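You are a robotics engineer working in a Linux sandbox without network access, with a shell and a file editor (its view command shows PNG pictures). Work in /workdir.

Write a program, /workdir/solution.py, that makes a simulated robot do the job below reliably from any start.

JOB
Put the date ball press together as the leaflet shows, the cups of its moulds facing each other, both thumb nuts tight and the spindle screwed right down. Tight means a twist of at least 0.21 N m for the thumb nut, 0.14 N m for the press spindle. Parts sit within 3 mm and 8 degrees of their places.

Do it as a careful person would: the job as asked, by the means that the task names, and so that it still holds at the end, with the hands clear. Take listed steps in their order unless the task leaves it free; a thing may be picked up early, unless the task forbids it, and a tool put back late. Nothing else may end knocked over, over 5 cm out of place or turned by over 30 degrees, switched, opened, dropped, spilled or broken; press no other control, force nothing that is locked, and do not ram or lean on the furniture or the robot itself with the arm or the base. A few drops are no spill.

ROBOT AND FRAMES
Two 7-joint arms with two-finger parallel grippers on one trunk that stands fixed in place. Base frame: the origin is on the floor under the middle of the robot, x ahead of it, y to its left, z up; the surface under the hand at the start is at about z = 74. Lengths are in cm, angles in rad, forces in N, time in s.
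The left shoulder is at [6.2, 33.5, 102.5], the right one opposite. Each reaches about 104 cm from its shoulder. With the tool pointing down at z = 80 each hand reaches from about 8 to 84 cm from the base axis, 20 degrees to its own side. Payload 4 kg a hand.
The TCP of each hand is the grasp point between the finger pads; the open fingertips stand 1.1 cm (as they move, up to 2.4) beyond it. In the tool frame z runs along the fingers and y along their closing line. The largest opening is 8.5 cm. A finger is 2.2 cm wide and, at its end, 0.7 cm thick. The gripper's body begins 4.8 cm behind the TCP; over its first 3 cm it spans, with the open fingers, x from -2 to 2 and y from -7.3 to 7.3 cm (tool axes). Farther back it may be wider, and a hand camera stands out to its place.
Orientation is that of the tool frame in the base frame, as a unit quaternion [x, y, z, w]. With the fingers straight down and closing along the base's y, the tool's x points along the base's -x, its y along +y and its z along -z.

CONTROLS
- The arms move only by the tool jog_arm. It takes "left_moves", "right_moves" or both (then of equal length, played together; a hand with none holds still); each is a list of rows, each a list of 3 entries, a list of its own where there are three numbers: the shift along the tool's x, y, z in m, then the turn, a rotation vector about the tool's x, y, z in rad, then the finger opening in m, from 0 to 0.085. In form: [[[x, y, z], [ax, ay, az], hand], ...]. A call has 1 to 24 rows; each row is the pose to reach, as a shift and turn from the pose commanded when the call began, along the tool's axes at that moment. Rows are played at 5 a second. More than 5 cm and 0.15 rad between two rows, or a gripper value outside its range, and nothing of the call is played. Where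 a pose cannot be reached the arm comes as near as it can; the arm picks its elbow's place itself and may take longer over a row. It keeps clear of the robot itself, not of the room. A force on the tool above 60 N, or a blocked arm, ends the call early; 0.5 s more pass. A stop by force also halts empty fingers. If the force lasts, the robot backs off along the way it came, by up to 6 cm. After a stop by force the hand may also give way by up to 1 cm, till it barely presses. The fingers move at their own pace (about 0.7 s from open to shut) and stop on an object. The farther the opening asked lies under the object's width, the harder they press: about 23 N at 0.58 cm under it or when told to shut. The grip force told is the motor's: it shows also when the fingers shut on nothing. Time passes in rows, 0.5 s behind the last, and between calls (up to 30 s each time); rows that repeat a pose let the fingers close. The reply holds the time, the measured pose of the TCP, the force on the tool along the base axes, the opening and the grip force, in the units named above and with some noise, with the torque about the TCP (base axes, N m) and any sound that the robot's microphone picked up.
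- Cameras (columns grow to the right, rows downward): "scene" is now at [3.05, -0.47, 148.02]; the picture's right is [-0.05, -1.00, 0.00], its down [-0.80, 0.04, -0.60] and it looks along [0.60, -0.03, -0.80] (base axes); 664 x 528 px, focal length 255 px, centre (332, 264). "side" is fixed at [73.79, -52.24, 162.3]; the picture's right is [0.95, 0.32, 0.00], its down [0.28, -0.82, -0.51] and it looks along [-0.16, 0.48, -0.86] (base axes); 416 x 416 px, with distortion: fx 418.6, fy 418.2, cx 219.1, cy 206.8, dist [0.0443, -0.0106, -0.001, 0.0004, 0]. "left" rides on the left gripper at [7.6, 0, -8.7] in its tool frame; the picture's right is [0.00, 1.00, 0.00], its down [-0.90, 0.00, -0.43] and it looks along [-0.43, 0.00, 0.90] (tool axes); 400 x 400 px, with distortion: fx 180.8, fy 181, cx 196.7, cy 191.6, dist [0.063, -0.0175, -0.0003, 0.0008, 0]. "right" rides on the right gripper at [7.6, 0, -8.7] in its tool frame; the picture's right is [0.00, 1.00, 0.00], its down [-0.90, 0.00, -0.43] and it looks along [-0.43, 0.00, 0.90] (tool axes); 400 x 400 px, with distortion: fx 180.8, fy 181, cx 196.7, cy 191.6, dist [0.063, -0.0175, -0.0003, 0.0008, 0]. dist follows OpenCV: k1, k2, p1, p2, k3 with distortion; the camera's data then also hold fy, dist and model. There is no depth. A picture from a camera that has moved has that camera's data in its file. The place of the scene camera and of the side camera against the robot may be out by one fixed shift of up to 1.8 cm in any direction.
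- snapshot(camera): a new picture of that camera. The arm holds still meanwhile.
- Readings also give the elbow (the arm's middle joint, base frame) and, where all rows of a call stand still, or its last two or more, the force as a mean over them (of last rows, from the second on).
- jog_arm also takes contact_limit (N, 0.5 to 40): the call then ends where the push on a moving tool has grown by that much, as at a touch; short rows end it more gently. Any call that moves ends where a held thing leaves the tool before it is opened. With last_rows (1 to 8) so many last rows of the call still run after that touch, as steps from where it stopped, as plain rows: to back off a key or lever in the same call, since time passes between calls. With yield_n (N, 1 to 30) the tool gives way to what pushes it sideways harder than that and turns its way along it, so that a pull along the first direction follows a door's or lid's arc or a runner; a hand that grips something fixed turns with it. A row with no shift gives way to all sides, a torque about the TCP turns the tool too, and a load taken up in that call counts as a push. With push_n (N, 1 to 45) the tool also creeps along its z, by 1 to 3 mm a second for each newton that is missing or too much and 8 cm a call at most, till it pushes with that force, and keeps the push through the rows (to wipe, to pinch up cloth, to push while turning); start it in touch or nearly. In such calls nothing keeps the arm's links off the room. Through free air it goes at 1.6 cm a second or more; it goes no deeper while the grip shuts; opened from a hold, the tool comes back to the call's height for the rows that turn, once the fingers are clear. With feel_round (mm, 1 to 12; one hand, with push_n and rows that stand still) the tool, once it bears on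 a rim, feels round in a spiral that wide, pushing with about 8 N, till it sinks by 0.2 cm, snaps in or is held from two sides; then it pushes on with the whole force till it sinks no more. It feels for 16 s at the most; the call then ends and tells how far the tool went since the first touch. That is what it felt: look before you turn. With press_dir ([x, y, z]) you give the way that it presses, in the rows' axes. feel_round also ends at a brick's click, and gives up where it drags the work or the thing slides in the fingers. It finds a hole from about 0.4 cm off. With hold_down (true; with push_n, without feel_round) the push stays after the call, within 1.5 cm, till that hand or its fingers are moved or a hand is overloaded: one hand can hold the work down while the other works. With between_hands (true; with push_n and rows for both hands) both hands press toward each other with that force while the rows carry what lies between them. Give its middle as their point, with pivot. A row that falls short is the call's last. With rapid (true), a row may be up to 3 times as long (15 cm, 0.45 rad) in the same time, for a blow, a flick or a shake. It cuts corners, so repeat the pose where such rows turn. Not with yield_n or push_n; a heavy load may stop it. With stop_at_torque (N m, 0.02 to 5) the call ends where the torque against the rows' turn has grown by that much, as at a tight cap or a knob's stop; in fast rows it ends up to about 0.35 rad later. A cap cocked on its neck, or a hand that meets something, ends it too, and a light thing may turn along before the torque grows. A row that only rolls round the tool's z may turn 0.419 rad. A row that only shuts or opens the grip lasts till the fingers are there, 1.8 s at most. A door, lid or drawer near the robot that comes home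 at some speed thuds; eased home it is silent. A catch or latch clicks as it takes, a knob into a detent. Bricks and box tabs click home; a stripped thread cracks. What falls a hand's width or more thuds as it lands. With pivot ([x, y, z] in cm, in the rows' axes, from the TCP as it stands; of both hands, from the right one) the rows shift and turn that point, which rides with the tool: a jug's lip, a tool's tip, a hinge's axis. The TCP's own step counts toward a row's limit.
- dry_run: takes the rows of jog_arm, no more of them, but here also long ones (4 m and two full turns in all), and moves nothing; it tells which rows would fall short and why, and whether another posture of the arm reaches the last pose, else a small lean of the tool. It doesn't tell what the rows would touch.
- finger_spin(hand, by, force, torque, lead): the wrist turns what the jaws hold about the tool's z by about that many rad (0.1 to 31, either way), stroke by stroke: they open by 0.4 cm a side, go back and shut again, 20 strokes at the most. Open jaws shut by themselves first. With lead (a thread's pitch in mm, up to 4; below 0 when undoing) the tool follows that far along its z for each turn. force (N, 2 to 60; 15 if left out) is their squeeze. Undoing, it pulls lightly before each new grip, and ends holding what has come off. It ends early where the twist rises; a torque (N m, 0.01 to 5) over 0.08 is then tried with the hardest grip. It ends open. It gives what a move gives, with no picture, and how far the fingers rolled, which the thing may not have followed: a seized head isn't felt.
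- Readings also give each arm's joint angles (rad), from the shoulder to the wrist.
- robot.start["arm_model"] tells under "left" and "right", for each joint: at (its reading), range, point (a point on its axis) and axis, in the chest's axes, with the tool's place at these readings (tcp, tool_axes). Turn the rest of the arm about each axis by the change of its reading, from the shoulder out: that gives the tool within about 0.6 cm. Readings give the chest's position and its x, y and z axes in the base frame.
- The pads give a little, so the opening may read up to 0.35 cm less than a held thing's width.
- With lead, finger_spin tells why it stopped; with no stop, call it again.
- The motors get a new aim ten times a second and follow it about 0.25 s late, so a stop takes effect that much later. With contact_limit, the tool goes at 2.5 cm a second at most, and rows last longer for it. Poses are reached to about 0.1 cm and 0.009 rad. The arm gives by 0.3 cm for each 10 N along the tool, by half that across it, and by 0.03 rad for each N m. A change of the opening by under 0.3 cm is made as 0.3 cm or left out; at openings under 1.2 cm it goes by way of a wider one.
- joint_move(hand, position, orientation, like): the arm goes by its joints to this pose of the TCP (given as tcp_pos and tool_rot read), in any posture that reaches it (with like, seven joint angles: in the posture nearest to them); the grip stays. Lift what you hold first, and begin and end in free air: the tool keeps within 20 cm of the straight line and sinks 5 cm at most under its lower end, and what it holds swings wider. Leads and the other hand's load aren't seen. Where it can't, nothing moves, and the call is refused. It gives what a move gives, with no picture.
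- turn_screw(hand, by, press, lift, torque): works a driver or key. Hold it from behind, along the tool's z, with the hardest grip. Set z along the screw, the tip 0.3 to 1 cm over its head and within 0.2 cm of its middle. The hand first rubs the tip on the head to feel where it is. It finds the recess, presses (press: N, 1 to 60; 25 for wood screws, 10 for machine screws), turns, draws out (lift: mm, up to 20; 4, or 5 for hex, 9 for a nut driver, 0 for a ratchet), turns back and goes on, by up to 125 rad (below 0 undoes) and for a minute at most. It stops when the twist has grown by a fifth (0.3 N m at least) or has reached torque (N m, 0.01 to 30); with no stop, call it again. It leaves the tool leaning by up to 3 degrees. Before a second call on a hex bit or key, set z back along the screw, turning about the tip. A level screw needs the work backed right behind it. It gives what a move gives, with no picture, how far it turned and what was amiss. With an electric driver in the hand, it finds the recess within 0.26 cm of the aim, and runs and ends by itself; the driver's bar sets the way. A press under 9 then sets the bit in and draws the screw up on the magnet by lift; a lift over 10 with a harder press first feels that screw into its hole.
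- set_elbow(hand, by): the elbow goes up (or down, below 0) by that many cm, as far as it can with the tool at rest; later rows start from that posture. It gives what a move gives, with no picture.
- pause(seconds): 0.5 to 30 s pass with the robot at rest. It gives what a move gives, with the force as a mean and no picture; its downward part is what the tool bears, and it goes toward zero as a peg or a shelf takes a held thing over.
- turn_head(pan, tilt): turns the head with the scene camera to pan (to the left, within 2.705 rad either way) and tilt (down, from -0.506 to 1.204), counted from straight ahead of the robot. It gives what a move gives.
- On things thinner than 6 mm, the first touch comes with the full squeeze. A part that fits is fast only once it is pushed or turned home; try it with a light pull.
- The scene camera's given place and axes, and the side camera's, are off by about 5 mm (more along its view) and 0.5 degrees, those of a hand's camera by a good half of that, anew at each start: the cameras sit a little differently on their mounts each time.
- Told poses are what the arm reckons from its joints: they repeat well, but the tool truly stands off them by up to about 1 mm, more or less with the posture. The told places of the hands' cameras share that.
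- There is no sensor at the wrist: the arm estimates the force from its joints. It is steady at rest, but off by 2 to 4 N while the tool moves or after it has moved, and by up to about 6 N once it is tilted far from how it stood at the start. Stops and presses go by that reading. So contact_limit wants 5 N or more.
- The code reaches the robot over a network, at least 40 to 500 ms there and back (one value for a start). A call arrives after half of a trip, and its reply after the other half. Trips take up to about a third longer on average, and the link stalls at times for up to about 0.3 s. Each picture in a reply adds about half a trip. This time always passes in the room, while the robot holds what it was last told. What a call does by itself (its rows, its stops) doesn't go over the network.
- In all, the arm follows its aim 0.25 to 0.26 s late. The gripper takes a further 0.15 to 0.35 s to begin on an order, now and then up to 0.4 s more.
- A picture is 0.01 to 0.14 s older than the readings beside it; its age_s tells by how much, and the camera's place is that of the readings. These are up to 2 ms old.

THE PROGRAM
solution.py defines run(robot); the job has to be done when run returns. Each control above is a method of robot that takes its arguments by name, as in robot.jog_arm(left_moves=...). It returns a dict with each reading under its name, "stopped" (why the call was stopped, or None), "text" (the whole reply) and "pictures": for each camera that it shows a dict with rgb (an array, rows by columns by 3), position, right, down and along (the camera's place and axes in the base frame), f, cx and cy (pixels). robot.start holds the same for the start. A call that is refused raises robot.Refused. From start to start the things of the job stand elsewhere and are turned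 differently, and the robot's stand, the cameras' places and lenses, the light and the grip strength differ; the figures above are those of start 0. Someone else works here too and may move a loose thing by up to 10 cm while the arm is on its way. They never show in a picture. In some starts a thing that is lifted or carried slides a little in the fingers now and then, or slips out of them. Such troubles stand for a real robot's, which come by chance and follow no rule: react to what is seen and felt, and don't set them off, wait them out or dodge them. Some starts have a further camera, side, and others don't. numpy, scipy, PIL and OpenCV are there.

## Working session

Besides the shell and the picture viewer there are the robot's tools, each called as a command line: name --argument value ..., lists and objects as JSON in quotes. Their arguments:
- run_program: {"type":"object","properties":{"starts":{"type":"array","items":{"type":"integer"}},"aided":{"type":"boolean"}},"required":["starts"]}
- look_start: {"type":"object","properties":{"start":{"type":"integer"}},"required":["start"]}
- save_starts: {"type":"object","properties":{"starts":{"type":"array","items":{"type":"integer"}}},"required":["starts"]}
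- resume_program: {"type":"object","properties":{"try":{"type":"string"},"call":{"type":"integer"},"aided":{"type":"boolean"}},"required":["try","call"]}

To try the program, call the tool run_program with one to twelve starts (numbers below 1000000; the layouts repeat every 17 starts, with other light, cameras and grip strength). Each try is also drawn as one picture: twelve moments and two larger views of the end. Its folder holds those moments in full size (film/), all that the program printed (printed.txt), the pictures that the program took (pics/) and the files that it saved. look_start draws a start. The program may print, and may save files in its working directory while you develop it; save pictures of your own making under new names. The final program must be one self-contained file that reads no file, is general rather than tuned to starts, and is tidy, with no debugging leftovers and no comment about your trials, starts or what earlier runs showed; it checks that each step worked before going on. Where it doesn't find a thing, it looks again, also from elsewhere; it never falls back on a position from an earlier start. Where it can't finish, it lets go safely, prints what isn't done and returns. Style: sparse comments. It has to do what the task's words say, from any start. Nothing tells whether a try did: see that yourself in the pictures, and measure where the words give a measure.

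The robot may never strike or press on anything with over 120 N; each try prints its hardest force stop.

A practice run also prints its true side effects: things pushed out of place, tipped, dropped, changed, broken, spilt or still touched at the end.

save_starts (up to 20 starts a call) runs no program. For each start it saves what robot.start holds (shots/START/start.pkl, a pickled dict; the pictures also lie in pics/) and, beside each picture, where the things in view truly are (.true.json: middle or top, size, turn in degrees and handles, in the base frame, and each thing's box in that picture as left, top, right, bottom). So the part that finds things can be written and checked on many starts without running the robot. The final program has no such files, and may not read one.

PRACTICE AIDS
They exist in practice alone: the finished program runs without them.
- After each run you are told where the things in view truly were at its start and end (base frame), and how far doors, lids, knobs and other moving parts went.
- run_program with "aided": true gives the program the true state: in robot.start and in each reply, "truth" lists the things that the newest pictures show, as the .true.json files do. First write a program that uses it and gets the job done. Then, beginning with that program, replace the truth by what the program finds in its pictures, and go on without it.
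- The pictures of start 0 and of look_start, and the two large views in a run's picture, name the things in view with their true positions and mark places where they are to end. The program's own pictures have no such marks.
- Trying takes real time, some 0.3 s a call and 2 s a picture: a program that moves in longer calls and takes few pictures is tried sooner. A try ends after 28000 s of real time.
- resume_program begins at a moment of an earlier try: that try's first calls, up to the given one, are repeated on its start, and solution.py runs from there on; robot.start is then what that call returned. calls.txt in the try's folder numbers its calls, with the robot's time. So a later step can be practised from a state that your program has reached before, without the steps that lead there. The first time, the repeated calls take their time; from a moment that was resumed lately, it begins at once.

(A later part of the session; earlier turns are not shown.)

run_program --starts '[36,37,39,40,41,42,43,44,45,46,47,49]' --aided true

```text
start 36: the program ran to its end; ended at 1446 s after 420 calls; force stops 0; side effects: none; picture: runs/025_start36/film.png
truly, at the start (base frame, cm): press base middle [68.0, 1.9, 80.1], turned -140.0 degrees; lower mould middle [45.8, 29.4, 75.6], turned -113.0 degrees; upper mould middle [63.7, 28.4, 76.2], turned -89.0 degrees; bridge bar middle [57.8, 26.7, 76.1], turned 96.0 degrees; coil spring middle [72.0, -14.7, 75.2], turned -41.0 degrees; coil spring middle [69.4, -27.4, 76.2], turned 42.0 degrees; thumb nut middle [67.8, -20.1, 75.7], turned 121.0 degrees; thumb nut middle [64.2, -25.6, 75.7], turned -74.0 degrees; press spindle middle [57.7, -23.0, 78.3], turned 85.0 degrees; peg board middle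 [65.2, -23.7, 75.6], turned -95.0 degrees; mould board middle [63.4, 28.4, 74.5], turned -89.0 degrees; leaflet middle [91.9, 5.8, 87.3], turned -91.0 degrees
truly, at the end (base frame, cm): press base middle [48.5, 0.2, 80.1], turned -179.0 degrees; lower mould middle [48.5, 0.3, 76.9], turned -179.0 degrees; upper mould middle [48.5, 0.3, 81.6], turned -179.0 degrees; bridge bar middle [48.5, 0.2, 84.9], turned -179.0 degrees; coil spring middle [40.8, 0.1, 79.2], turned -56.0 degrees; coil spring middle [56.4, 0.4, 79.2], turned 40.0 degrees; thumb nut middle [40.7, 0.1, 85.9], turned 97.0 degrees; thumb nut middle [56.3, 0.4, 85.9], turned -95.0 degrees; press spindle middle [48.5, 0.2, 86.3], turned 73.0 degrees; mould board middle [63.4, 28.4, 74.5], turned -89.0 degrees; peg board middle [65.2, -23.7, 75.6], turned -95.0 degrees

start 37: the program ran to its end; ended at 1459 s after 484 calls; force stops 0; side effects: none; picture: runs/025_start37/film.png
truly, at the start (base frame, cm): press base middle [60.0, 0.2, 80.1], turned 111.0 degrees; lower mould middle [42.2, 24.9, 75.8], turned 156.0 degrees; upper mould middle [59.6, 26.0, 76.2], turned -88.0 degrees; bridge bar middle [73.8, 34.3, 75.8], turned -120.0 degrees; coil spring middle [74.1, -20.7, 74.9], turned 90.0 degrees; coil spring middle [66.4, -33.4, 75.2], turned -107.0 degrees; thumb nut middle [63.2, -14.7, 75.3], turned -101.0 degrees; thumb nut middle [56.2, -25.6, 75.7], turned 167.0 degrees; press spindle middle [48.4, -22.7, 77.5], turned -10.0 degrees; peg board middle [59.5, -24.0, 75.6], turned -90.0 degrees; mould board middle [59.3, 26.0, 74.5], turned -88.0 degrees
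truly, at the end (base frame, cm): press base middle [47.9, -0.5, 80.1], turned 162.0 degrees; lower mould middle [47.9, -0.5, 76.9], turned 162.0 degrees; upper mould middle [47.9, -0.5, 81.6], turned -18.0 degrees; bridge bar middle [47.9, -0.6, 84.9], turned 162.0 degrees; coil spring middle [55.2, -2.9, 79.2], turned -42.0 degrees; coil spring middle [40.5, 1.8, 79.2], turned -113.0 degrees; thumb nut middle [55.3, -2.9, 85.9], turned -133.0 degrees; thumb nut middle [40.4, 1.9, 85.9], turned 140.0 degrees; press spindle middle [47.9, -0.6, 86.3], turned -65.0 degrees; mould board middle [59.3, 26.0, 74.5], turned -88.0 degrees; peg board middle [59.5, -24.0, 75.6], turned -90.0 degrees

start 39: the program ran to its end; ended at 1413 s after 451 calls; force stops 0; side effects: none; picture: runs/025_start39/film.png
truly, at the start (base frame, cm): press base middle [67.1, 5.4, 80.1], turned 15.0 degrees; lower mould middle [56.2, 34.6, 76.1], turned -107.0 degrees; upper mould middle [64.6, 32.0, 76.2], turned -107.0 degrees; bridge bar middle [76.3, 37.1, 76.1], turned 100.0 degrees; coil spring middle [60.1, -7.4, 76.2], turned 155.0 degrees; coil spring middle [49.2, -15.8, 74.9], turned 90.0 degrees; thumb nut middle [62.6, -11.8, 75.7], turned 73.0 degrees; thumb nut middle [65.0, -18.5, 75.7], turned 90.0 degrees; press spindle middle [57.0, -14.0, 78.3], turned 90.0 degrees; peg board middle [64.5, -14.0, 75.6], turned -90.0 degrees; mould board middle [64.3, 32.1, 74.5], turned -107.0 degrees
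truly, at the end (base frame, cm): press base middle [48.0, 8.6, 80.1], turned -10.0 degrees; lower mould middle [48.1, 8.6, 76.9], turned 169.0 degrees; upper mould middle [48.1, 8.7, 81.6], turned 170.0 degrees; bridge bar middle [48.0, 8.7, 84.9], turned 170.0 degrees; coil spring middle [55.7, 7.3, 79.2], turned 132.0 degrees; coil spring middle [40.2, 10.0, 79.2], turned 84.0 degrees; thumb nut middle [40.3, 10.0, 85.9], turned 59.0 degrees; thumb nut middle [55.7, 7.3, 85.9], turned 85.0 degrees; press spindle middle [48.0, 8.7, 86.3], turned 101.0 degrees; mould board middle [64.3, 32.1, 74.5], turned -107.0 degrees

start 40: the program ran to its end; ended at 1503 s after 464 calls; force stops 0; side effects: none; picture: runs/025_start40/film.png
truly, at the start (base frame, cm): press base middle [58.9, 0.2, 80.1], turned 169.0 degrees; lower mould middle [47.3, 24.3, 76.1], turned 118.0 degrees; upper mould middle [59.5, 25.6, 76.2], turned -88.0 degrees; bridge bar middle [72.8, 31.9, 76.0], turned 130.0 degrees; coil spring middle [61.3, -17.8, 76.2], turned -23.0 degrees; coil spring middle [74.0, -23.3, 74.9], turned -83.0 degrees; thumb nut middle [52.1, -21.1, 75.7], turned -159.0 degrees; thumb nut middle [62.9, -25.8, 75.7], turned 174.0 degrees; press spindle middle [45.4, -25.7, 76.5], turned -118.0 degrees; peg board middle [59.4, -25.4, 75.6], turned -81.0 degrees; mould board middle [59.2, 25.6, 74.5], turned -88.0 degrees
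truly, at the end (base frame, cm): press base middle [48.4, 0.7, 80.1], turned -176.0 degrees; lower mould middle [48.3, 0.8, 76.9], turned -176.0 degrees; upper mould middle [48.4, 0.7, 81.6], turned -176.0 degrees; bridge bar middle [48.4, 0.7, 84.9], turned -176.0 degrees; coil spring middle [56.2, 1.3, 79.2], turned -34.0 degrees; coil spring middle [40.7, 0.3, 79.2], turned -84.0 degrees; thumb nut middle [56.2, 1.2, 85.9], turned 158.0 degrees; thumb nut middle [40.6, 0.2, 85.9], turned 153.0 degrees; press spindle middle [48.4, 0.7, 86.3], turned 13.0 degrees; peg board middle [59.4, -25.4, 75.6], turned -81.0 degrees; mould board middle [59.2, 25.6, 74.5], turned -88.0 degrees

start 41: the program ran to its end; ended at 826 s after 331 calls; force stops 0; side effects: none; picture: runs/025_start41/film.png
truly, at the start (base frame, cm): press base middle [69.4, 9.0, 80.1], turned -176.0 degrees; lower mould middle [49.2, 30.3, 75.9], turned 166.0 degrees; upper mould middle [63.9, 29.5, 76.2], turned -88.0 degrees; bridge bar middle [70.9, 36.1, 76.1], turned -78.0 degrees; coil spring middle [74.7, -26.5, 75.2], turned -168.0 degrees; coil spring middle [70.3, -18.1, 76.2], turned -142.0 degrees; thumb nut middle [65.5, -13.3, 75.7], turned 95.0 degrees; thumb nut middle [66.1, -27.1, 74.9], turned -153.0 degrees; press spindle middle [54.6, -20.2, 77.5], turned 60.0 degrees; mould board middle [63.6, 29.4, 74.5], turned -88.0 degrees; peg board middle [63.8, -17.8, 75.6], turned -85.0 degrees
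truly, at the end (base frame, cm): press base middle [47.3, 2.8, 80.1], turned -160.0 degrees; lower mould middle [47.3, 2.8, 76.9], turned -160.0 degrees; upper mould middle [63.9, 29.5, 76.2], turned -88.0 degrees; bridge bar middle [70.9, 36.1, 76.1], turned -78.0 degrees; coil spring middle [74.7, -26.5, 75.2], turned -168.0 degrees; coil spring middle [73.6, 0.3, 74.9], turned 111.0 degrees; thumb nut middle [65.5, -13.3, 75.7], turned 95.0 degrees; thumb nut middle [66.1, -27.1, 74.9], turned -153.0 degrees; press spindle middle [54.6, -20.2, 77.5], turned 60.0 degrees; mould board middle [63.6, 29.4, 74.5], turned -88.0 degrees

start 42: the program ran to its end; ended at 1534 s after 479 calls; force stops 0; side effects: none; picture: runs/025_start42/film.png
truly, at the start (base frame, cm): press base middle [56.7, 10.8, 80.1], turned -56.0 degrees; lower mould middle [45.3, 44.3, 75.8], turned 15.0 degrees; upper mould middle [61.5, 40.1, 76.2], turned -101.0 degrees; bridge bar middle [72.3, 48.1, 76.1], turned -82.0 degrees; coil spring middle [63.7, -15.3, 76.2], turned -14.0 degrees; coil spring middle [72.3, -17.5, 76.2], turned 26.0 degrees; thumb nut middle [58.6, -11.1, 75.7], turned 164.0 degrees; thumb nut middle [63.1, -20.3, 75.7], turned 62.0 degrees; press spindle middle [48.4, -15.3, 77.5], turned -146.0 degrees; peg board middle [59.5, -12.9, 75.6], turned -81.0 degrees; mould board middle [61.2, 40.1, 74.5], turned -101.0 degrees
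truly, at the end (base frame, cm): press base middle [48.1, 5.0, 80.1], turned -6.0 degrees; lower mould middle [48.2, 5.1, 76.9], turned -6.0 degrees; upper mould middle [48.2, 5.1, 81.6], turned 174.0 degrees; bridge bar middle [48.1, 5.0, 84.9], turned -6.0 degrees; coil spring middle [40.4, 5.9, 79.2], turned 8.0 degrees; coil spring middle [55.9, 4.3, 79.2], turned 30.0 degrees; thumb nut middle [40.4, 5.8, 85.9], turned 110.0 degrees; thumb nut middle [55.9, 4.2, 85.9], turned -30.0 degrees; press spindle middle [48.1, 5.0, 86.3], turned 155.0 degrees; mould board middle [61.2, 40.1, 74.5], turned -101.0 degrees

start 43: the program ran to its end; ended at 969 s after 373 calls; force stops 0; side effects: none; picture: runs/025_start43/film.png
truly, at the start (base frame, cm): press base middle [69.3, 5.2, 80.1], turned 91.0 degrees; lower mould middle [50.1, 33.3, 75.9], turned -140.0 degrees; upper mould middle [65.4, 34.6, 76.2], turned -78.0 degrees; bridge bar middle [73.4, 36.3, 76.1], turned -78.0 degrees; coil spring middle [76.3, -18.1, 76.2], turned -25.0 degrees; coil spring middle [60.6, -14.9, 76.2], turned 137.0 degrees; thumb nut middle [68.1, -15.1, 75.7], turned 74.0 degrees; thumb nut middle [65.7, -24.3, 75.7], turned -25.0 degrees; press spindle middle [54.7, -18.8, 77.4], turned 34.0 degrees; mould board middle [65.1, 34.5, 74.5], turned -78.0 degrees; peg board middle [64.1, -17.5, 75.6], turned -89.0 degrees
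truly, at the end (base frame, cm): press base middle [47.9, 9.3, 80.1], turned 165.0 degrees; lower mould middle [47.8, 9.3, 76.9], turned 164.0 degrees; upper mould middle [65.4, 34.6, 76.2], turned -78.0 degrees; bridge bar middle [73.4, 36.3, 76.1], turned -78.0 degrees; coil spring middle [76.3, -18.1, 76.2], turned -25.0 degrees; coil spring middle [60.6, -14.9, 76.2], turned 137.0 degrees; thumb nut middle [68.1, -15.1, 75.7], turned 74.0 degrees; thumb nut middle [65.7, -24.3, 75.7], turned -25.0 degrees; press spindle middle [54.7, -18.8, 77.4], turned 34.0 degrees; mould board middle [65.1, 34.5, 74.5], turned -78.0 degrees

start 44: the program ran to its end; ended at 1536 s after 475 calls; force stops 0; side effects: none; picture: runs/025_start44/film.png
truly, at the start (base frame, cm): press base middle [62.5, -0.5, 80.1], turned -99.0 degrees; lower mould middle [42.9, 28.1, 75.8], turned -17.0 degrees; upper mould middle [60.5, 29.0, 76.2], turned -94.0 degrees; bridge bar middle [74.2, 20.0, 75.5], turned 80.0 degrees; coil spring middle [44.5, -24.2, 74.9], turned -89.0 degrees; coil spring middle [66.9, -24.7, 76.2], turned 84.0 degrees; thumb nut middle [62.4, -19.4, 75.7], turned 5.0 degrees; thumb nut middle [61.3, -33.8, 74.9], turned 76.0 degrees; press spindle middle [59.3, -23.6, 77.5], turned 40.0 degrees; peg board middle [59.6, -24.2, 75.6], turned -89.0 degrees; mould board middle [60.2, 29.0, 74.5], turned -94.0 degrees; leaflet middle [88.7, -1.5, 87.3], turned -92.0 degrees
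truly, at the end (base frame, cm): press base middle [48.1, 1.8, 80.1], turned -167.0 degrees; lower mould middle [48.1, 1.8, 76.9], turned 13.0 degrees; upper mould middle [48.1, 1.8, 81.6], turned -167.0 degrees; bridge bar middle [48.2, 1.7, 84.9], turned 13.0 degrees; coil spring middle [55.7, 3.6, 79.2], turned -119.0 degrees; coil spring middle [40.6, 0.0, 79.2], turned 100.0 degrees; thumb nut middle [40.5, 0.0, 85.9], turned -41.0 degrees; thumb nut middle [55.8, 3.5, 85.9], turned 75.0 degrees; press spindle middle [48.2, 1.7, 86.3], turned 5.0 degrees; mould board middle [60.2, 29.0, 74.5], turned -94.0 degrees; peg board middle [59.6, -24.2, 75.6], turned -89.0 degrees

start 45: the program ran to its end; ended at 1541 s after 465 calls; force stops 0; side effects: none; picture: runs/025_start45/film.png
truly, at the start (base frame, cm): press base middle [63.1, 2.3, 80.1], turned -151.0 degrees; lower mould middle [44.2, 28.9, 75.6], turned 93.0 degrees; upper mould middle [60.2, 28.6, 76.2], turned -82.0 degrees; bridge bar middle [72.1, 29.4, 76.1], turned -115.0 degrees; coil spring middle [73.3, -24.9, 75.2], turned -128.0 degrees; coil spring middle [68.5, -34.8, 74.9], turned 171.0 degrees; thumb nut middle [64.7, -17.5, 75.7], turned 180.0 degrees; thumb nut middle [63.5, -26.0, 75.7], turned 56.0 degrees; press spindle middle [46.2, -20.8, 77.5], turned 82.0 degrees; mould board middle [59.9, 28.6, 74.5], turned -82.0 degrees; peg board middle [60.0, -22.4, 75.6], turned -99.0 degrees
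truly, at the end (base frame, cm): press base middle [48.5, -0.1, 80.1], turned -177.0 degrees; lower mould middle [48.5, 0.0, 76.9], turned 3.0 degrees; upper mould middle [48.5, 0.0, 81.6], turned 3.0 degrees; bridge bar middle [48.5, 0.0, 84.9], turned -177.0 degrees; coil spring middle [40.7, -0.4, 79.2], turned -126.0 degrees; coil spring middle [56.3, 0.4, 79.2], turned 144.0 degrees; thumb nut middle [40.7, -0.5, 85.9], turned 137.0 degrees; thumb nut middle [56.3, 0.3, 85.9], turned -7.0 degrees; press spindle middle [48.5, 0.0, 86.3], turned 145.0 degrees; mould board middle [59.9, 28.6, 74.5], turned -82.0 degrees; peg board middle [60.1, -22.4, 75.6], turned -99.0 degrees

start 46: the program ran to its end; ended at 1510 s after 493 calls; force stops 0; side effects: none; picture: runs/025_start46/film.png
truly, at the start (base frame, cm): press base middle [63.7, -5.4, 80.1], turned 4.0 degrees; lower mould middle [48.0, 26.9, 75.7], turned 82.0 degrees; upper mould middle [63.1, 21.4, 76.2], turned -110.0 degrees; bridge bar middle [75.0, 27.2, 76.1], turned 77.0 degrees; coil spring middle [73.4, -31.6, 76.2], turned 19.0 degrees; coil spring middle [77.4, -37.2, 74.9], turned -101.0 degrees; thumb nut middle [65.5, -26.4, 75.7], turned 78.0 degrees; thumb nut middle [65.6, -38.5, 75.7], turned 91.0 degrees; press spindle middle [53.4, -29.9, 77.5], turned 23.0 degrees; mould board middle [62.8, 21.5, 74.5], turned -110.0 degrees; peg board middle [64.1, -30.7, 75.6], turned -102.0 degrees
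truly, at the end (base frame, cm): press base middle [47.7, -2.1, 80.1], turned -12.0 degrees; lower mould middle [47.8, -2.0, 76.9], turned 168.0 degrees; upper mould middle [47.8, -2.1, 81.6], turned 168.0 degrees; bridge bar middle [47.8, -2.0, 84.9], turned 167.0 degrees; coil spring middle [40.2, -0.4, 79.2], turned 13.0 degrees; coil spring middle [55.3, -3.8, 79.2], turned 177.0 degrees; thumb nut middle [40.1, -0.4, 85.9], turned 51.0 degrees; thumb nut middle [55.4, -3.7, 85.9], turned 70.0 degrees; press spindle middle [47.8, -2.0, 86.3], turned -24.0 degrees; peg board middle [64.1, -30.7, 75.6], turned -102.0 degrees; mould board middle [62.8, 21.5, 74.5], turned -110.0 degrees

start 47: the program ran to its end; ended at 1354 s after 437 calls; force stops 0; side effects: none; picture: runs/025_start47/film.png
truly, at the start (base frame, cm): press base middle [67.3, -14.0, 80.1], turned -20.0 degrees; lower mould middle [52.6, 23.9, 75.1], turned 94.0 degrees; upper mould middle [72.6, 18.0, 76.2], turned 85.0 degrees; bridge bar middle [78.5, 20.1, 76.1], turned -93.0 degrees; coil spring middle [83.4, -34.9, 75.2], turned -11.0 degrees; coil spring middle [71.0, -33.6, 76.2], turned 82.0 degrees; thumb nut middle [70.0, -29.5, 75.7], turned 90.0 degrees; thumb nut middle [70.0, -38.5, 75.7], turned 90.0 degrees; press spindle middle [57.9, -32.1, 77.5], turned 142.0 degrees; mould board middle [70.0, 20.6, 74.5], turned -94.0 degrees; peg board middle [69.5, -34.0, 75.6], turned -90.0 degrees
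truly, at the end (base frame, cm): press base middle [47.4, -3.9, 80.1], turned -26.0 degrees; lower mould middle [47.4, -3.9, 76.9], turned 154.0 degrees; upper mould middle [47.4, -3.9, 81.6], turned 154.0 degrees; bridge bar middle [47.4, -3.9, 84.9], turned -26.0 degrees; coil spring middle [54.5, -7.3, 79.2], turned -12.0 degrees; coil spring middle [40.4, -0.4, 79.2], turned 78.0 degrees; thumb nut middle [40.4, -0.5, 85.9], turned 38.0 degrees; thumb nut middle [54.4, -7.3, 85.9], turned 72.0 degrees; press spindle middle [47.4, -3.9, 86.3], turned -140.0 degrees; peg board middle [69.5, -34.0, 75.6], turned -90.0 degrees

start 49: the program ran to its end; ended at 1441 s after 444 calls; force stops 0; side effects: none; picture: runs/025_start49/film.png
truly, at the start (base frame, cm): press base middle [63.9, 6.1, 80.1], turned 176.0 degrees; lower mould middle [46.0, 31.3, 76.0], turned 151.0 degrees; upper mould middle [59.7, 29.8, 76.2], turned -99.0 degrees; bridge bar middle [67.8, 28.4, 76.1], turned -99.0 degrees; coil spring middle [69.8, -22.8, 76.2], turned -77.0 degrees; coil spring middle [75.0, -19.1, 74.9], turned -91.0 degrees; thumb nut middle [63.4, -20.1, 75.7], turned -84.0 degrees; thumb nut middle [61.6, -33.0, 74.9], turned 37.0 degrees; press spindle middle [51.9, -22.6, 78.3], turned 85.0 degrees; mould board middle [59.4, 29.8, 74.5], turned -99.0 degrees; peg board middle [59.4, -23.2, 75.6], turned -95.0 degrees
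truly, at the end (base frame, cm): press base middle [48.3, 2.8, 80.1], turned -162.0 degrees; lower mould middle [48.3, 2.8, 76.9], turned -162.0 degrees; upper mould middle [48.3, 2.7, 81.6], turned -162.0 degrees; bridge bar middle [48.3, 2.7, 84.9], turned -162.0 degrees; coil spring middle [55.6, 5.2, 79.2], turned -87.0 degrees; coil spring middle [40.9, 0.4, 79.2], turned -95.0 degrees; thumb nut middle [40.9, 0.4, 85.9], turned -122.0 degrees; thumb nut middle [55.7, 5.2, 85.9], turned 56.0 degrees; press spindle middle [48.3, 2.7, 86.3], turned 75.0 degrees; mould board middle [59.4, 29.8, 74.5], turned -99.0 degrees; peg board middle [59.4, -23.2, 75.6], turned -95.0 degrees
```

```bash
cd /workdir && sed -n 25,116p dev/src/g_job.py; cat dev/src/f_grasp.py
```

```text
class Job:
    def __init__(self, robot):
        self.link, self.scene = Link(robot), Scene()
        self.arms = [Arm(self.link, side, self.scene) for side in ("left", "right")]
        self.active, self.done = self.arms[0], 0

    @property
    def press(self):
        return self.scene.all("base")[0]

    def other(self, arm):
        return self.arms[arm is self.arms[0]]

    def use(self, arm):
        self.other(arm).park()
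        self.active = arm
        return arm

    def arm_for(self, point):
        return self.use(min(self.arms, key=lambda arm: (arm.load is not None, -arm.sign * point[1])))

    def retry(self, action, *arguments):
        for attempt in range(TRIES):
            try:
                return action(*arguments)
            except Trouble as trouble:
                print(f"trying again: {trouble}")
                if attempt == TRIES - 1:
                    raise

    # ------------------------------------------------ looking

    def survey(self, variant=0):
        views = []
        for arm in (arm for arm in self.arms if not arm.load):
            self.use(arm).open(8.5)
            for x, y, yaw, pitch in np.array(SURVEY) + [(0, 0, 0, 0), (-10, -4, 25, 0), (0, 10, 40, -4)][variant % 3]:
                arm.travel(Pose([x, y * arm.sign, 101], pointing_down(rad(yaw) * arm.sign, rad(pitch))))
                views.append(arm.look())
        return views

    def examine(self, thing):
        """Looks closely at where a thing should be; gives the arm that has seen it, or None."""
        for _ in range(2):
            target = thing.points.mean(0)
            arm = self.arm_for(target)
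            arm.open(8.5)
            distance = 18 if thing.kind in ("spring", "nut") else 24
            views = [arm.aim_at(target, distance, sideways) for sideways in (-6, 6)]
            self.scene.refresh(views, thing)
            finds = [self.scene.fit(thing, thing.pose, views)] + self.scene.search(thing, views, round_about(target, 13))
            quality, pose = max(finds, key=lambda find: find[0])
            if quality > CONVINCING[thing.kind]:
                thing.pose, was = pose, thing.pose
                if pose.distance(was) < 4:
                    return arm
        return None

    def find(self, thing):
        """Looks for a thing where it was, then round there, then over the whole table."""
        arm, last = self.examine(thing), thing.pose
        for attempt in range(4):
            if arm:
                break
            if attempt == 0:
                arm = self.arm_for(last.p)
                views = [arm.aim_at(last.p, 30, sideways, arm.yaw_over(last.p) + arm.sign * by)
                         for sideways, by in ((-7, -0.6), (7, 0), (0, 1.2))]
            else:
                views, thing.upset = self.survey(attempt - 1), True
            arm = None
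            for pose in self.scene.suspects(thing, views, WHOLE_TABLE if attempt else round_about(last.p, 22)):
                thing.pose = pose
                arm = self.examine(thing)
                if arm:
                    break
        if not arm:
            thing.pose = last
            raise Lost(f"the {thing.kind} is not to be found")
        if thing.kind == "base" and thing.pose.R[:, 0] @ last.R[:, 0] < 0:
            thing.pose = thing.pose @ level(0, 0, 0, np.pi)
        return arm

    def look_again(self, arm, thing):
        """Checks from the hand's own place that a thing is still where it was seen."""
        quality, thing.pose = settle(thing.outline, [thing.pose], square(0.6, 0.1), [arm.look()], self.scene.cover(thing),
                                     trust([0.5, 0.5, 0.03, 0.02, 0.02, 0.05]))[0]
        if quality < max(0.7 * CONVINCING[thing.kind], 0.3):
            raise Trouble(f"the {thing.kind} is no longer where it was")

    # ------------------------------------------------ getting ready


# ---------------------------------------------------------------- choosing a grasp

class Grip(NamedTuple):
    """Something to hold a thing by. The fingers close along the frame's y, or across its z if it is round."""
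    frame: Pose
    width: float
    reaches: tuple  # how far the fingertips may go past the frame's origin, best first
    is_round: bool
    pitches: tuple = ()  # the least, the best and the greatest pitch of the hand that allow mounting


def plate_grips(width, thickness, reaches, pitches):
    on_edge = [Grip(Pose([2.6, 0, 0], tipped(roll, X)), thickness, (0.0,), False) for roll in (-90, 90)]
    return [Grip(Pose(), width, reaches, False, pitches), Grip(Pose(R=tipped(180, X)), width, reaches, False)] + on_edge


GRIPS = {
    "lower mould": plate_grips(5.0, 2.2, (0.5, 0.1, -0.3), (3, 6, 6)),
    "upper mould": plate_grips(5.0, 2.2, (0.5, 0.1, -0.3), (-12, 0, 15)),
    "bar": plate_grips(3.0, 1.2, (0.3, 0.05, -0.2), (-12, 0, 18)) + [Grip(Pose([0, 0, 1.2]), 2.4, (0.3, 0.1), True)],
    "spindle": [Grip(Pose(), 4.55, (1.1, 0.7), True, (-30, 0, 70)), Grip(Pose(-4.2 * UP), 1.0, (0.8,), True)],
    "nut": [Grip(Pose(), 2.7, (0.55, 0.3), True, (-30, 0, 70))],
    "spring": [Grip(Pose(R=tipped(flip)), 1.8, (0.55, 0.3), True, (-30, 0, 70)) for flip in (0, 180)],
}
BACK = 6.0


class Grasp(NamedTuple):
    cost: float
    tool: Pose
    grip: Grip
    direct: bool
    opening: float = 0.0


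def ways_to_hold(thing):
    """Grasps that come from above; the cheap ones are upright both in taking and in mounting."""
    for grip in GRIPS[thing.kind]:
        frame = thing.pose @ grip.frame
        turns = (grid(range(0, 360, 15), range(-175, 181, 5), [0]) if grip.is_round
                 else grid([0, 180], range(-18, 19, 3), [0, -4, 4, -8, 8, -14, 14]))
        axes = frame.R @ Rotation.from_euler("ZYX", turns * [1, -1, 1] + [180, 0, 180], degrees=True).as_matrix()
        _, slopes, leans = np.degrees(np.arccos(np.clip(-axes[:, 2], -1, 1))).T
        slopes = np.abs(slopes - 90)
        for k in np.flatnonzero((leans < 56) & (slopes < 28)):
            _, pitch, roll = turns[k]
            direct = bool(grip.pitches) and grip.pitches[0] <= pitch <= grip.pitches[2]
            cost = 2 * (leans[k] / 45) ** 2 + slopes[k] / 40 + abs(roll) / 8
            if direct:
                cost += (pitch / (45 if pitch > 0 else 25)) ** 2 + 0.4 * (pitch != grip.pitches[1])
            else:
                cost += 9 + (max(abs(pitch) - 50, 0) / 40) ** 2
            for rank, reach in enumerate(grip.reaches):
                for shift in (0, -0.5, 0.5, -0.85, 0.85) if grip.is_round else (0,):
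                    depth = reach + grip.width / 2 * abs(np.sin(rad(roll))) - tip_length(grip.width)
                    tool = Pose(frame.p + axes[k] @ [shift, 0, depth], axes[k])
                    yield Grasp(cost + 0.6 * rank + 2 * shift ** 2, tool, grip, direct)


def choose_grasp(arm, thing):
    """The best grasp that keeps the hand clear and that the arm can reach, or None."""
    def awkwardness(grasp):
        likeness = sum(ramp(np.trace(grasp.tool.R.T @ R), 2.7, 3) for R in thing.failed_grasps)
        return grasp.cost + likeness + 0.25 * angle(-grasp.tool.R[:, 0], heading(arm.yaw_over(thing.pose.p)))

    best, least = None, np.inf
    for grasp in sorted(ways_to_hold(thing), key=awkwardness):
        if awkwardness(grasp) >= least:
            break
        if not arm.chain.in_reach(grasp.tool):
            continue
        for spare in (1.6, 0.9):
            shut, wide = (moved(hand_solids(round(grasp.grip.width + s, 1)), grasp.tool) for s in (0, spare))
            floor, others = arm.scene.room(np.vstack([shut[:12], wide]), thing)
            cost = awkwardness(grasp) + 4 * max(0.4 - floor, 0) + 2 * max(1.2 - others, 0) + (1.6 - spare) / 2
            if (min(floor, others, distances(corners(wide), thing.solids).min()) > 0.12 and cost < least
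                    and arm.can_go(grasp.tool.back(BACK), grasp.tool)):
                best, least = grasp._replace(opening=grasp.grip.width + spare), cost
    return best
```

```bash
cd /workdir && cat dev/src/e_arm.py dev/src/d_scene.py
```

```text
# ---------------------------------------------------------------- the arms

def flipped(q, first):
    """The same arm pose with three successive joints in their other solution."""
    q = np.array(q)
    q[first:first + 3] = q[first] + np.pi, -q[first + 1], q[first + 2] + np.pi
    return q


class Chain:
    """Kinematics of one arm."""

    def __init__(self, model, chest):
        self.zero = np.array(model["at"])
        self.low, self.high = np.array(model["range"]).T
        self.points = chest(model["point"])
        self.axes = unit(np.array(model["axis"]) @ chest.R.T)
        self.tool = chest @ Pose(model["tcp"], Rotation.from_matrix(np.array(model["tool_axes"]).T).as_matrix())
        self.shoulder = self.points[1]
        self.hand_length = np.linalg.norm(self.points[5] - self.tool.p)
        self.span = np.linalg.norm(self.points[3] - self.shoulder) + np.linalg.norm(self.points[5] - self.points[3])

    def forward(self, q):
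        """The tool's pose and the joints' points and axes."""
        turns = turn(self.axes * (q - self.zero)[:, None])
        R, p, points, axes = np.eye(3), np.zeros(3), [], []
        for point, axis, M in zip(self.points, self.axes, turns):
            points.append(R @ point + p)
            axes.append(R @ axis)
            R = R @ M
            p = points[-1] - R @ point
        return Pose(p, R) @ self.tool, np.array(points), np.array(axes)

    def solve(self, pose, q, free=(0, 1, 2, 3, 4, 5, 6)):
        q, free, weight = np.array(q, float), list(free), np.array([1, 1, 1, 30, 30, 30]) / 30
        for _ in range(40):
            tool, points, axes = self.forward(q)
            error = tool.step_to(pose) * weight
            if np.abs(error).max() < 1e-3:
                return q
            J = (np.c_[np.cross(axes, tool.p - points), axes] * weight).T[:, free]
            step = J.T @ np.linalg.solve(J @ J.T + 1e-4 * np.eye(6), error)
            q[free] += step / max(1.0, np.abs(step).max() / 0.5)
        return None

    def margin(self, q):
        return float(np.minimum(q - self.low, self.high - q).min())

    def in_reach(self, pose):
        return 27 < np.linalg.norm(pose.p - pose.axis * self.hand_length - self.shoulder) < self.span - 0.9

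    def follow(self, q, poses):
        """The least room that the joints keep while the tool goes straight through the poses."""
        room, at = self.margin(q), self.forward(q)[0]
        for pose in poses:
            step = at.step_to(pose)
            n = int(max(np.linalg.norm(step[:3]) / 6, np.linalg.norm(step[3:]) / 0.4)) + 1
            for i in range(1, n + 1):
                q = self.solve(at.nudged(step * i / n), q)
                if q is None:
                    return -1.0
                room = min(room, self.margin(q))
            at = pose
        return room

    def postures(self, poses, near, least):
        """Joint angles with the elbow up for the first pose from which the others can be reached, best first."""
        if not all(map(self.in_reach, poses)):
            return []
        wrist = poses[0].p - poses[0].axis * self.hand_length - self.shoulder
        swing = np.arctan2(wrist[1], wrist[0]) * self.axes[0, 2]
        found = []
        for swivel in (-0.6, -1.1, -0.1):
            q = self.solve(poses[0], [swing + 0.3, 0.7, swivel, 1.4, 0.4, 1.0, near[6]], (0, 1, 3, 4, 5, 6))
            if q is None or q[1] < 0:
                continue
            variants = [q, flipped(q, 4)]
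            if near[1] < 0:
                variants += [flipped(v, 0) for v in variants]
            for v in variants:
                v = (v + np.pi) % (2 * np.pi) - np.pi
                room = self.follow(v, poses[1:]) if self.margin(v) > least and abs(v[4]) < 2.3 else 0.0
                if room > least:
                    merit = min(room, 0.35) * 8 - abs(swivel + 0.6) - 0.2 * np.abs(v - near).sum() - 5 * (v[1] < 0)
                    found.append((merit, room, v))
            if near[1] > 0 and any(f[1] > 0.35 for f in found):
                break
        return [f[2] for f in sorted(found, key=lambda f: -f[0])]


class Link:
    """Passes calls to the robot and keeps the latest readings."""

    def __init__(self, robot):
        self.robot, self.readings = robot, dict(robot.start)

    def __call__(self, control, **arguments):
        try:
            reply = getattr(self.robot, control)(**arguments)
        except self.robot.Refused as refusal:
            raise OutOfReach(f"{control} was refused: {refusal}") from refusal
        self.readings.update(reply)
        return reply


CRUISE = 93.0


class Arm:
    def __init__(self, link, side, scene):
        self.link, self.side, self.scene, self.sign = link, side, scene, 1 if side == "left" else -1
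        chest = Pose(link.readings["chest position"], np.array(link.readings["chest axes"]).T)
        self.chain, self.camera = Chain(link.readings["arm_model"][side], chest), Camera()
        self.opening = 8.5
        self.load, self.can_mount, self.held_gap = None, False, 0.0
        self.taken, self.hold, self.hung, self.sightings = Pose(), Pose(), UP, []

    def reading(self, name):
        return self.link.readings[f"{self.side}_{name}"]

    @property
    def pose(self):
        return Pose(self.reading("tcp_pos"), Rotation.from_quat(self.reading("tool_rot")).as_matrix())

    @property
    def gap(self):
        return self.reading("finger_gap")

    @property
    def joints(self):
        return np.array(self.reading("joint angles"))

    @property
    def carried(self):
        return self.pose @ self.hold

    def body(self, pose):
        solids = hand_solids(round(max(self.gap, self.opening), 1))
        return moved(np.vstack([solids, moved(self.load.shape.solids, self.hold)]) if self.load else solids, pose)

    def lowest(self, pose):
        return corners(self.body(pose))[:, 2].min()

    def act(self, control, **arguments):
        """Makes a call and notices if the load has got away."""
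        reply = self.link(control, **arguments)
        if self.load and self.opening == 0 and ("left the tool" in (reply["stopped"] or "") or self.gap < 0.5 * self.held_gap):
            thing = self.let_go()
            thing.pose, thing.upset = thing.resting(thing.pose.p, thing.pose.R, TABLE), True
            raise Trouble(f"the {thing.kind} slipped out of the fingers")
        return reply

    def jog(self, shifts, **options):
        """Plays shifts and turns, given along the base axes."""
        R = self.pose.R
        rows = [[(s[:3] @ R / 100).tolist(), (s[3:] @ R).tolist(), self.opening / 100] for s in np.asarray(shifts, float)]
        return self.act("jog_arm", **{f"{self.side}_moves": rows}, **options)

    def stand(self, rows=2, **options):
        return self.jog(np.zeros((rows, 6)), **options)

    def glide(self, goal, stride=3.5, limit=None):
        """Goes straight to a pose; with a limit (N) it stops at a touch, and tells so."""
        step = self.pose.step_to(goal)
        n = int(max(np.linalg.norm(step[:3]) / stride, np.linalg.norm(step[3:]) / 0.13)) + 1
        if n > 22:
            return self.glide(self.pose.nudged(step * 21 / n), stride, limit) or self.glide(goal, stride, limit)
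        shares = np.minimum(np.arange(1, n + 3) / n, 1)
        stopped = self.jog(shares[:, None] * step, **({"contact_limit": limit} if limit else {}))["stopped"]
        if stopped and not limit:
            raise Trouble(f"the {self.side} arm was stopped: {stopped}")
        rest = self.pose.step_to(goal)
        if not stopped and (np.linalg.norm(rest[:3]) > 1.5 or np.linalg.norm(rest[3:]) > 0.1):
            raise OutOfReach(f"the {self.side} arm fell short")
        return bool(stopped)

    def adjust(self, goal):
        for _ in range(3):
            if np.abs(self.pose.step_to(goal) * [1, 1, 0.3, 8, 8, 8]).max() > 0.04:
                self.glide(goal, 1.0)

    def lower(self, distance):
        return self.glide(self.pose + -distance * UP, 0.2, limit=6)

    def feel_round(self, radius):
        self.stand(4, push_n=8, feel_round=radius, press_dir=(-self.pose.R[2]).tolist())

    def way_up(self, pose, margin=0.0):
        """Poses that lead from this one to where the hand and its load pass over everything."""
        rise = max(CRUISE + margin - self.lowest(pose), 0)
        straight = max((h for h in np.linspace(0, rise, 9) if self.chain.in_reach(pose + (h + 1) * UP)), default=0)
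        top, inward = pose + rise * UP, unit((self.chain.shoulder - pose.p) * [1, 1, 0])
        for _ in range(25):
            if top.p[0] > 70 - 2 * margin or not self.chain.in_reach(top + 3 * UP) and top.p[0] > 40:
                top += inward
        return [pose + straight * UP, top]

    def is_clear(self, goal):
        start = self.pose
        step = start.step_to(goal)
        n = int(np.linalg.norm(step[:3]) / 2 + np.linalg.norm(step[3:]) / 0.15) + 2
        rooms = [min(self.scene.room(self.body(start.nudged(step * share)))) for share in np.linspace(0, 1, n)]
        return min(rooms) > min(2.0, rooms[0] - 0.1, rooms[-1] - 0.1)

    def follow(self, route):
        for pose, after in zip(route, route[1:] + [None]):
            if after is None or self.pose.distance(pose) > 0.5 < pose.distance(after):
                self.glide(pose)

    def swing(self, q, splits=2):
        """Goes by the joints to a posture; a way that would sag too much is made in two, with a raised middle."""
        goal = self.chain.forward(q)[0]
        try:
            stopped = self.act("joint_move", hand=self.side, position=goal.p.tolist(), like=q.tolist(),
                               orientation=Rotation.from_matrix(goal.R).as_quat().tolist())["stopped"]
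        except OutOfReach:
            half = self.chain.forward((self.joints + q) / 2)[0]
            middle = self.chain.solve(half + max(CRUISE + 6 - self.lowest(half), 0) * UP, (self.joints + q) / 2)
            if middle is None or not splits:
                raise
            self.swing(middle, splits - 1)
            return self.swing(q, splits - 1)
        if stopped:
            raise Trouble(f"the {self.side} arm was stopped: {stopped}")

    def travel(self, goal, *then):
        """Goes through free air to a pose, in a posture from which the later poses can be reached."""
        over = self.way_up(self.pose) + self.way_up(goal)[::-1] + [goal]
        for route in ([goal], over) if self.is_clear(goal) else (over,):
            if self.joints[1] > 0 and self.chain.follow(self.joints, route + list(then)) > 0.15:
                with suppress(OutOfReach):
                    return self.follow(route)
                break
        top, *down = self.way_up(goal, 4.0)[::-1] + [goal]
        postures = self.chain.postures([top, *down, *then], self.joints, 0.07)
        with suppress(OutOfReach):
            self.follow(self.way_up(self.pose, 4.0))
        for q in postures[:3] if self.lowest(self.pose) > CRUISE - 3 else ():
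            with suppress(OutOfReach):
                self.swing(q)
                return self.follow(down)
        raise OutOfReach(f"the {self.side} arm finds no way there")

    def can_go(self, goal, *then):
        return bool(self.chain.postures(self.way_up(goal, 4.0)[::-1] + [goal, *then], self.joints, 0.15))

    def park(self):
        spot = Pose([36, 42 * self.sign, 102], pointing_down(rad(60) * self.sign))
        if self.pose.distance(spot) > 3:
            self.travel(spot)

    def open(self, opening):
        if abs(opening - self.opening) > 0.05:
            self.opening = opening
            self.stand(1)

    def shut(self):
        self.opening = 0.0
        self.stand(3)
        return self.gap

    def take(self, thing, grasp):
        """Notes that the fingers have the thing, which the pads have centred and squared."""
        grip = grasp.grip
        frame = self.pose.inverse @ thing.pose @ grip.frame
        normal = Y - frame.axis * frame.axis[1] if grip.is_round else frame.R[:, 1] * np.sign(frame.R[1, 1])
        frame = Pose(frame.p * [1, 0, 1], turn_between(normal, Y) @ frame.R)
        self.load, self.can_mount, self.held_gap = thing, grasp.direct, self.gap
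        self.taken = self.hold = frame if thing.kind == "spring" else frame @ grip.frame.inverse
        self.hung, self.sightings = -self.pose.R[2] * [1, 0, 1], []
        self.scene.things.remove(thing)

    def let_go(self):
        thing, self.load = self.load, None
        thing.pose = self.carried
        self.scene.things.append(thing)
        return thing

    def look(self):
        """A picture; with a load, its pose in the hand is measured anew."""
        view = View(self.link("snapshot", camera=self.side)["pictures"][self.side], self.camera, self.pose, self.gap)
        if self.load:
            self.measure_hold(view)
            view.hand = np.vstack([view.hand, grown(moved(self.load.shape.solids, self.carried), 0.25)])
        return view

    def measure_hold(self, view):
        tool, kind, taken = view.tool, self.load.kind, self.taken
        ray = unit((taken.p - tool.inverse(view.eye.p)) * [1, 0, 1])
        across = np.cross(Y, ray)
        if kind in PLATES:
            turns = [tipped(pitch) @ taken.R for pitch in range(-10, 11, 4)]
            shifts = grid(steps(-0.3, 0.3, 0.15), [0], np.arange(-0.2, 1.3, 0.2))
            stiffness = trust([0.2, 0.03, 0.05, 0.002, 0.1, 0.004], tool.R)
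        else:
            turns = spun(np.eye(3), 0, 60 if kind == "spindle" else 1, 10)
            turns, shifts = [taken.R @ R for R in turns], steps(-0.8, 0.8, 0.06)[:, None] * across
            stiffness = trust([0.5, 0.05, 0.002, 0.002, 0.002, 0.002], tool.R @ np.c_[across, Y, ray])
        guesses = [tool @ Pose(taken.p, R) for R in turns]
        quality, pose = settle(self.load.outline, guesses, shifts @ tool.R.T, [view], NOTHING, stiffness)[0]
        self.sightings = self.sightings[-2:] + [(quality, tool.inverse @ pose)]
        if kind in PLATES:
            self.hold = max(enumerate(self.sightings), key=lambda s: s[1][0] + 0.15 * s[0])[1][1]
        else:
            # One view shows only the shift across its ray; a part slides the way it has been hanging.
            shift = np.median([(hold.p - taken.p) @ across for _, hold in self.sightings])
            down = max(self.hung, -tool.R[2] * [1, 0, 1], key=lambda way: shift * way @ across)
            has_slid = abs(shift) > 0.22 and np.sign(shift) * down @ across > 0.35
            self.hold = taken + (down * shift / (down @ across) if has_slid else 0)
        if abs(self.gap - self.held_gap) > 0.35 or max(quality for quality, _ in self.sightings) < 0.15:
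            self.can_mount = False

    def yaw_over(self, point):
        """The hand's easiest yaw over a point."""
        away = point - self.chain.shoulder
        return np.arctan2(away[1], away[0]) + self.sign * 0.4

    def aim_at(self, target, distance, sideways=0.0, yaw=None, pitch=0.0):
        """Goes where the camera has the target in the free half of its picture, and looks."""
        easy = self.yaw_over(target)
        yaw = easy if yaw is None else yaw
        options = grid([0, 2, 4, 7, 11], range(0, 51, 10), [0, 0.5, 1] if yaw != easy else [0])
        for farther, lean, swing in sorted(options, key=lambda option: option @ [1, 1 / 6, 12]):
            R = pointing_down(yaw + swing * (easy - yaw), pitch - rad(lean))
            pose = Pose(target - R @ (np.array([7.6, sideways, -8.7]) + unit([-0.22, 0, 1]) * (distance + farther)), R)
            if self.chain.in_reach(pose + 2 * UP) and min(self.scene.room(self.body(pose))) > 2.5 and self.can_go(pose):
                self.travel(pose)
                return self.look()
        raise Trouble(f"the {self.side} camera cannot be brought there")


# ---------------------------------------------------------------- the things on the table

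PLATES = ("lower mould", "upper mould", "bar")
BOARDS = ("mould board", "peg board")
LOOSE = PLATES + ("spindle", "nut", "spring")
WORK_AREA, WHOLE_TABLE = ((34, -58), (90, 58)), ((26, -68), (96, 64))
SPINDLE_AT_REST = 95
CONVINCING = {"base": 0.3, "lower mould": 0.56, "upper mould": 0.56, "bar": 0.37, "spindle": 0.33, "nut": 0.25, "spring": 0.13}


def spun(R, first, last, spacing):
    return [turn(rad(yaw) * UP) @ R for yaw in np.arange(first, last, spacing)]


def tipped(degrees, about=Y):
    return turn(rad(degrees) * about)


def square(half, spacing, heights=(0,)):
    return grid(steps(-half, half, spacing), steps(-half, half, spacing), heights)


def round_about(point, reach):
    return point[:2] - reach, point[:2] + reach


def rests(kind, upset):
    """The ways a thing may lie, each at all its yaws; upset adds those that only a fall brings about."""
    if kind in BOARDS:
        return [spun(np.eye(3), -32, 33, 4)]
    if kind == "spindle":
        return [spun(np.eye(3), 0, 60, 20), spun(tipped(SPINDLE_AT_REST), 0, 360, 12)] + [spun(tipped(180), 0, 60, 20)] * upset
    if kind in ("nut", "spring"):
        return [[np.eye(3)] + spun(tipped(90), 0, 180, 30)]
    ways = [spun(np.eye(3), 0, 180, 5)]
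    if upset and kind in PLATES:
        ways += [spun(tipped(90, X), 0, 360, 5), spun(tipped(180, X), 0, 180, 5)]
    return ways


def attitudes(kind, R):
    """Steady and leaning attitudes to try for a thing that looks like R from above."""
    if kind == "spring":
        return [np.eye(3)] + spun(tipped(90), 0, 180, 6), spun(tipped(30), 0, 360, 36) + spun(tipped(62), 0, 360, 24)
    if kind == "nut":
        leaning = [M for t in (18, 36, 54, 72, 115, 140, 162) for M in spun(tipped(t), 0, 360, 24 / np.sin(rad(t)))]
        return [np.eye(3), tipped(180)] + spun(tipped(90), 0, 360, 18), leaning
    if kind == "spindle":
        steady = [R @ turn(phase * UP) for phase in (0, 0.35, 0.7)]
        return steady, [turn(lean * np.cross(UP, R[:, 2])) @ M for lean in (-0.3, 0, 0.2) for M in steady]
    if kind in PLATES:
        return [R], [R @ tipped(roll, X) @ tipped(pitch) for roll, pitch in grid([-16, 0, 16], [-6, 0, 6])]
    return [R], []


class Thing:
    def __init__(self, kind, pose=Pose()):
        self.kind, self.pose, self.shape = kind, pose, SHAPES[kind]
        self.upset, self.failed_grasps = False, []

    @property
    def solids(self):
        return moved(self.shape.solids, self.pose)

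    @property
    def outline(self):
        return self.shape if self.kind == "base" else OUTLINES[self.kind]

    @property
    def points(self):
        return self.pose(self.shape.edges[:, :3])

    def resting(self, xy, R, floor):
        return Pose([*xy[:2], floor + self.shape.depth(R)], R)


class Scene:
    def __init__(self):
        self.things = []

    def all(self, *kinds):
        return [thing for thing in self.things if thing.kind in kinds]

    def others(self, *but):
        return [thing for thing in self.things if thing not in but]

    def solids(self, *but):
        return np.vstack([NOTHING] + [thing.solids for thing in self.others(*but)])

    def cover(self, *but):
        return grown(self.solids(*but), -0.1)

    def room(self, solids, *but):
        """How far some solids keep from the table and the boards, and how far from the other things."""
        points = corners(solids)
        low, high, gaps = points.min(0) - 3, points.max(0) + 3, [points[:, 2].min() - TABLE, 3.0]
        for thing in self.others(*but):
            theirs = thing.points
            if (theirs.min(0) < high).all() and (theirs.max(0) > low).all():
                theirs = theirs[((theirs > low) & (theirs < high)).all(1)]
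                gap = min(distances(points, thing.solids).min(), distances(theirs, solids).min(initial=3))
                gaps[thing.kind not in BOARDS] = min(gaps[thing.kind not in BOARDS], gap)
        return gaps

    def floors(self, point, *but):
        """The heights of the broad surfaces at and round a point."""
        solids, heights = self.solids(*but, *self.all("leaflet")), np.arange(TABLE + 0.05, TABLE + 13, 0.1)
        columns = grid(point[0] + 0.7 * np.arange(-1, 2), point[1] + 0.7 * np.arange(-1, 2), heights)
        inside = distances(columns, solids[solids[:, 15] == 0]).reshape(9, -1) < 0
        return set(np.round(np.where(inside, heights + 0.05, TABLE).max(1), 1))

    def candidates(self, thing, views, region, count, floor=TABLE + 0.5):
        """Scores and rough poses of what looks like the thing from above, likeliest first."""
        solids, found = self.solids(thing), []
        tops = corners(solids).reshape(len(solids), 18, 3)[..., 2].max(1, initial=0)
        for ways in rests(thing.kind, thing.upset):
            top = np.median(Overhead().outline(thing.shape, thing.resting([0, 0], ways[0], floor), NOTHING)[0][:, 2])
            plan = Plan(views, region, top, grown(solids[tops > floor + 0.9], 0.45))
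            found += [(score, thing.resting(xy, R, floor)) for score, xy, R in plan.peaks(thing.shape, ways, count)]
        return sorted(found, key=lambda f: -f[0])[:count]

    def fit(self, thing, pose, views):
        """The agreement and the exact pose of a thing that is about at this pose."""
        shape, cover = thing.shape, self.cover(thing)
        views = sorted(views, key=lambda v: v.eye.distance(pose) + 50 * ~v.shows(pose.p[None] + UP, NOTHING)[0])[:4]
        if thing.kind not in LOOSE:
            return settle(shape, [level(*pose.p[:2], TABLE, pose.yaw)], square(1.5, 0.25), views, cover, LEVEL)[0]
        floors = self.floors(pose.p, thing) if self.all(*BOARDS) else {TABLE, TABLE + 1}
        steady, leaning = attitudes(thing.kind, pose.R)
        guesses = [thing.resting(pose.p, R, floor) for R in steady for floor in floors]
        fits = settle(shape, guesses, square(1.5, 0.25), views, cover, LEVEL)
        guesses = [thing.resting(pose.p, R, min(floors)) for R in leaning]
        for quality, fitted in settle(shape, guesses, square(1.5, 0.25, (0, 0.5, 1)), views, cover, FREE):
            points = fitted(shape.edges[:, :3])
            propped = distances(points[points[:, 2] > points[:, 2].min() + 0.6], cover).min(initial=1) < 0.5
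            likely = propped or thing.kind not in ("nut", "spring")
            if thing.kind in PLATES or fitted.tilt > rad(13):
                fits.append((quality * (0.92 - 0.1 * shape.coiled if likely else 0.7), fitted))
        return max(fits, key=lambda f: f[0])

    def search(self, thing, views, region, count=1, floor=TABLE + 0.5):
        """The best finds as agreement and pose, at least 2 cm apart."""
        rough, found = self.candidates(thing, views, region, count + 2, floor), []
        fits = [(score, *self.fit(thing, pose, views)) for score, pose in rough if score > 0.6 * rough[:count][-1][0]]
        for _, quality, pose in sorted(fits, key=lambda f: -f[0] ** (2 if thing.shape.coiled else 0.5) * f[1]):
            if all(pose.distance(other) > 2 for _, other in found):
                found.append((quality, pose))
        return found[:count]

    def suspects(self, thing, views, region):
        """Poses that a lost thing may have, on the table or on top of something."""
        finds = self.search(thing, views, region, 3)
        for other in self.all("base", *PLATES) if thing.upset else ():
            for box in other.solids[other.solids[:, 15] == 0] if other is not thing else ():
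                finds += self.search(thing, views, round_about(box, 13), 1, corners(box[None])[:, 2].max())
        return [pose for quality, pose in sorted(finds, key=lambda f: -f[0])[:4] if quality > 0.4 * CONVINCING[thing.kind]]

    def take_stock(self, views):
        """Finds everything, the large things first, so that they explain their part of the pictures."""
        guesses = [level(x, y, TABLE, rad(yaw)) for x, y, yaw in grid(range(74, 95, 5), range(-25, 26, 5), (-7, 0, 7))]
        self.things = [Thing("leaflet", settle(SHAPES["leaflet"], guesses, square(2.5, 0.5), views, NOTHING, LEVEL)[0][1])]
        for kind, count in ("base", 1), ("upper mould", 1), ("lower mould", 1), ("bar", 1), ("spindle", 1), ("nut", 2):
            self.things += [Thing(kind, pose) for _, pose in self.search(Thing(kind), views, WORK_AREA, count)]
        first, second = (self.search(Thing(kind), views, WORK_AREA, 3) for kind in BOARDS)
        pairs = [(p + q, a, b) for p, a in first for q, b in second if a.distance(b) > 17]
        if pairs:
            self.things += map(Thing, BOARDS, max(pairs, key=lambda pair: pair[0])[1:])
        self.things += [Thing("spring", pose) for _, pose in self.candidates(Thing("spring"), views, WORK_AREA, 2)]

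    def refresh(self, views, target):
        """Corrects the poses of the boards under a target and of the things next to it."""
        for thing in sorted(self.others(target), key=lambda other: other.kind not in BOARDS):
            near = distances(target.points, thing.solids).min() < 7
            if near and min(view.shows(thing.points, self.cover(thing)).mean() for view in views) > 0.3:
                quality, pose = self.fit(thing, thing.pose, views)
                if quality > CONVINCING.get(thing.kind, 0.4):
                    thing.pose = pose
```

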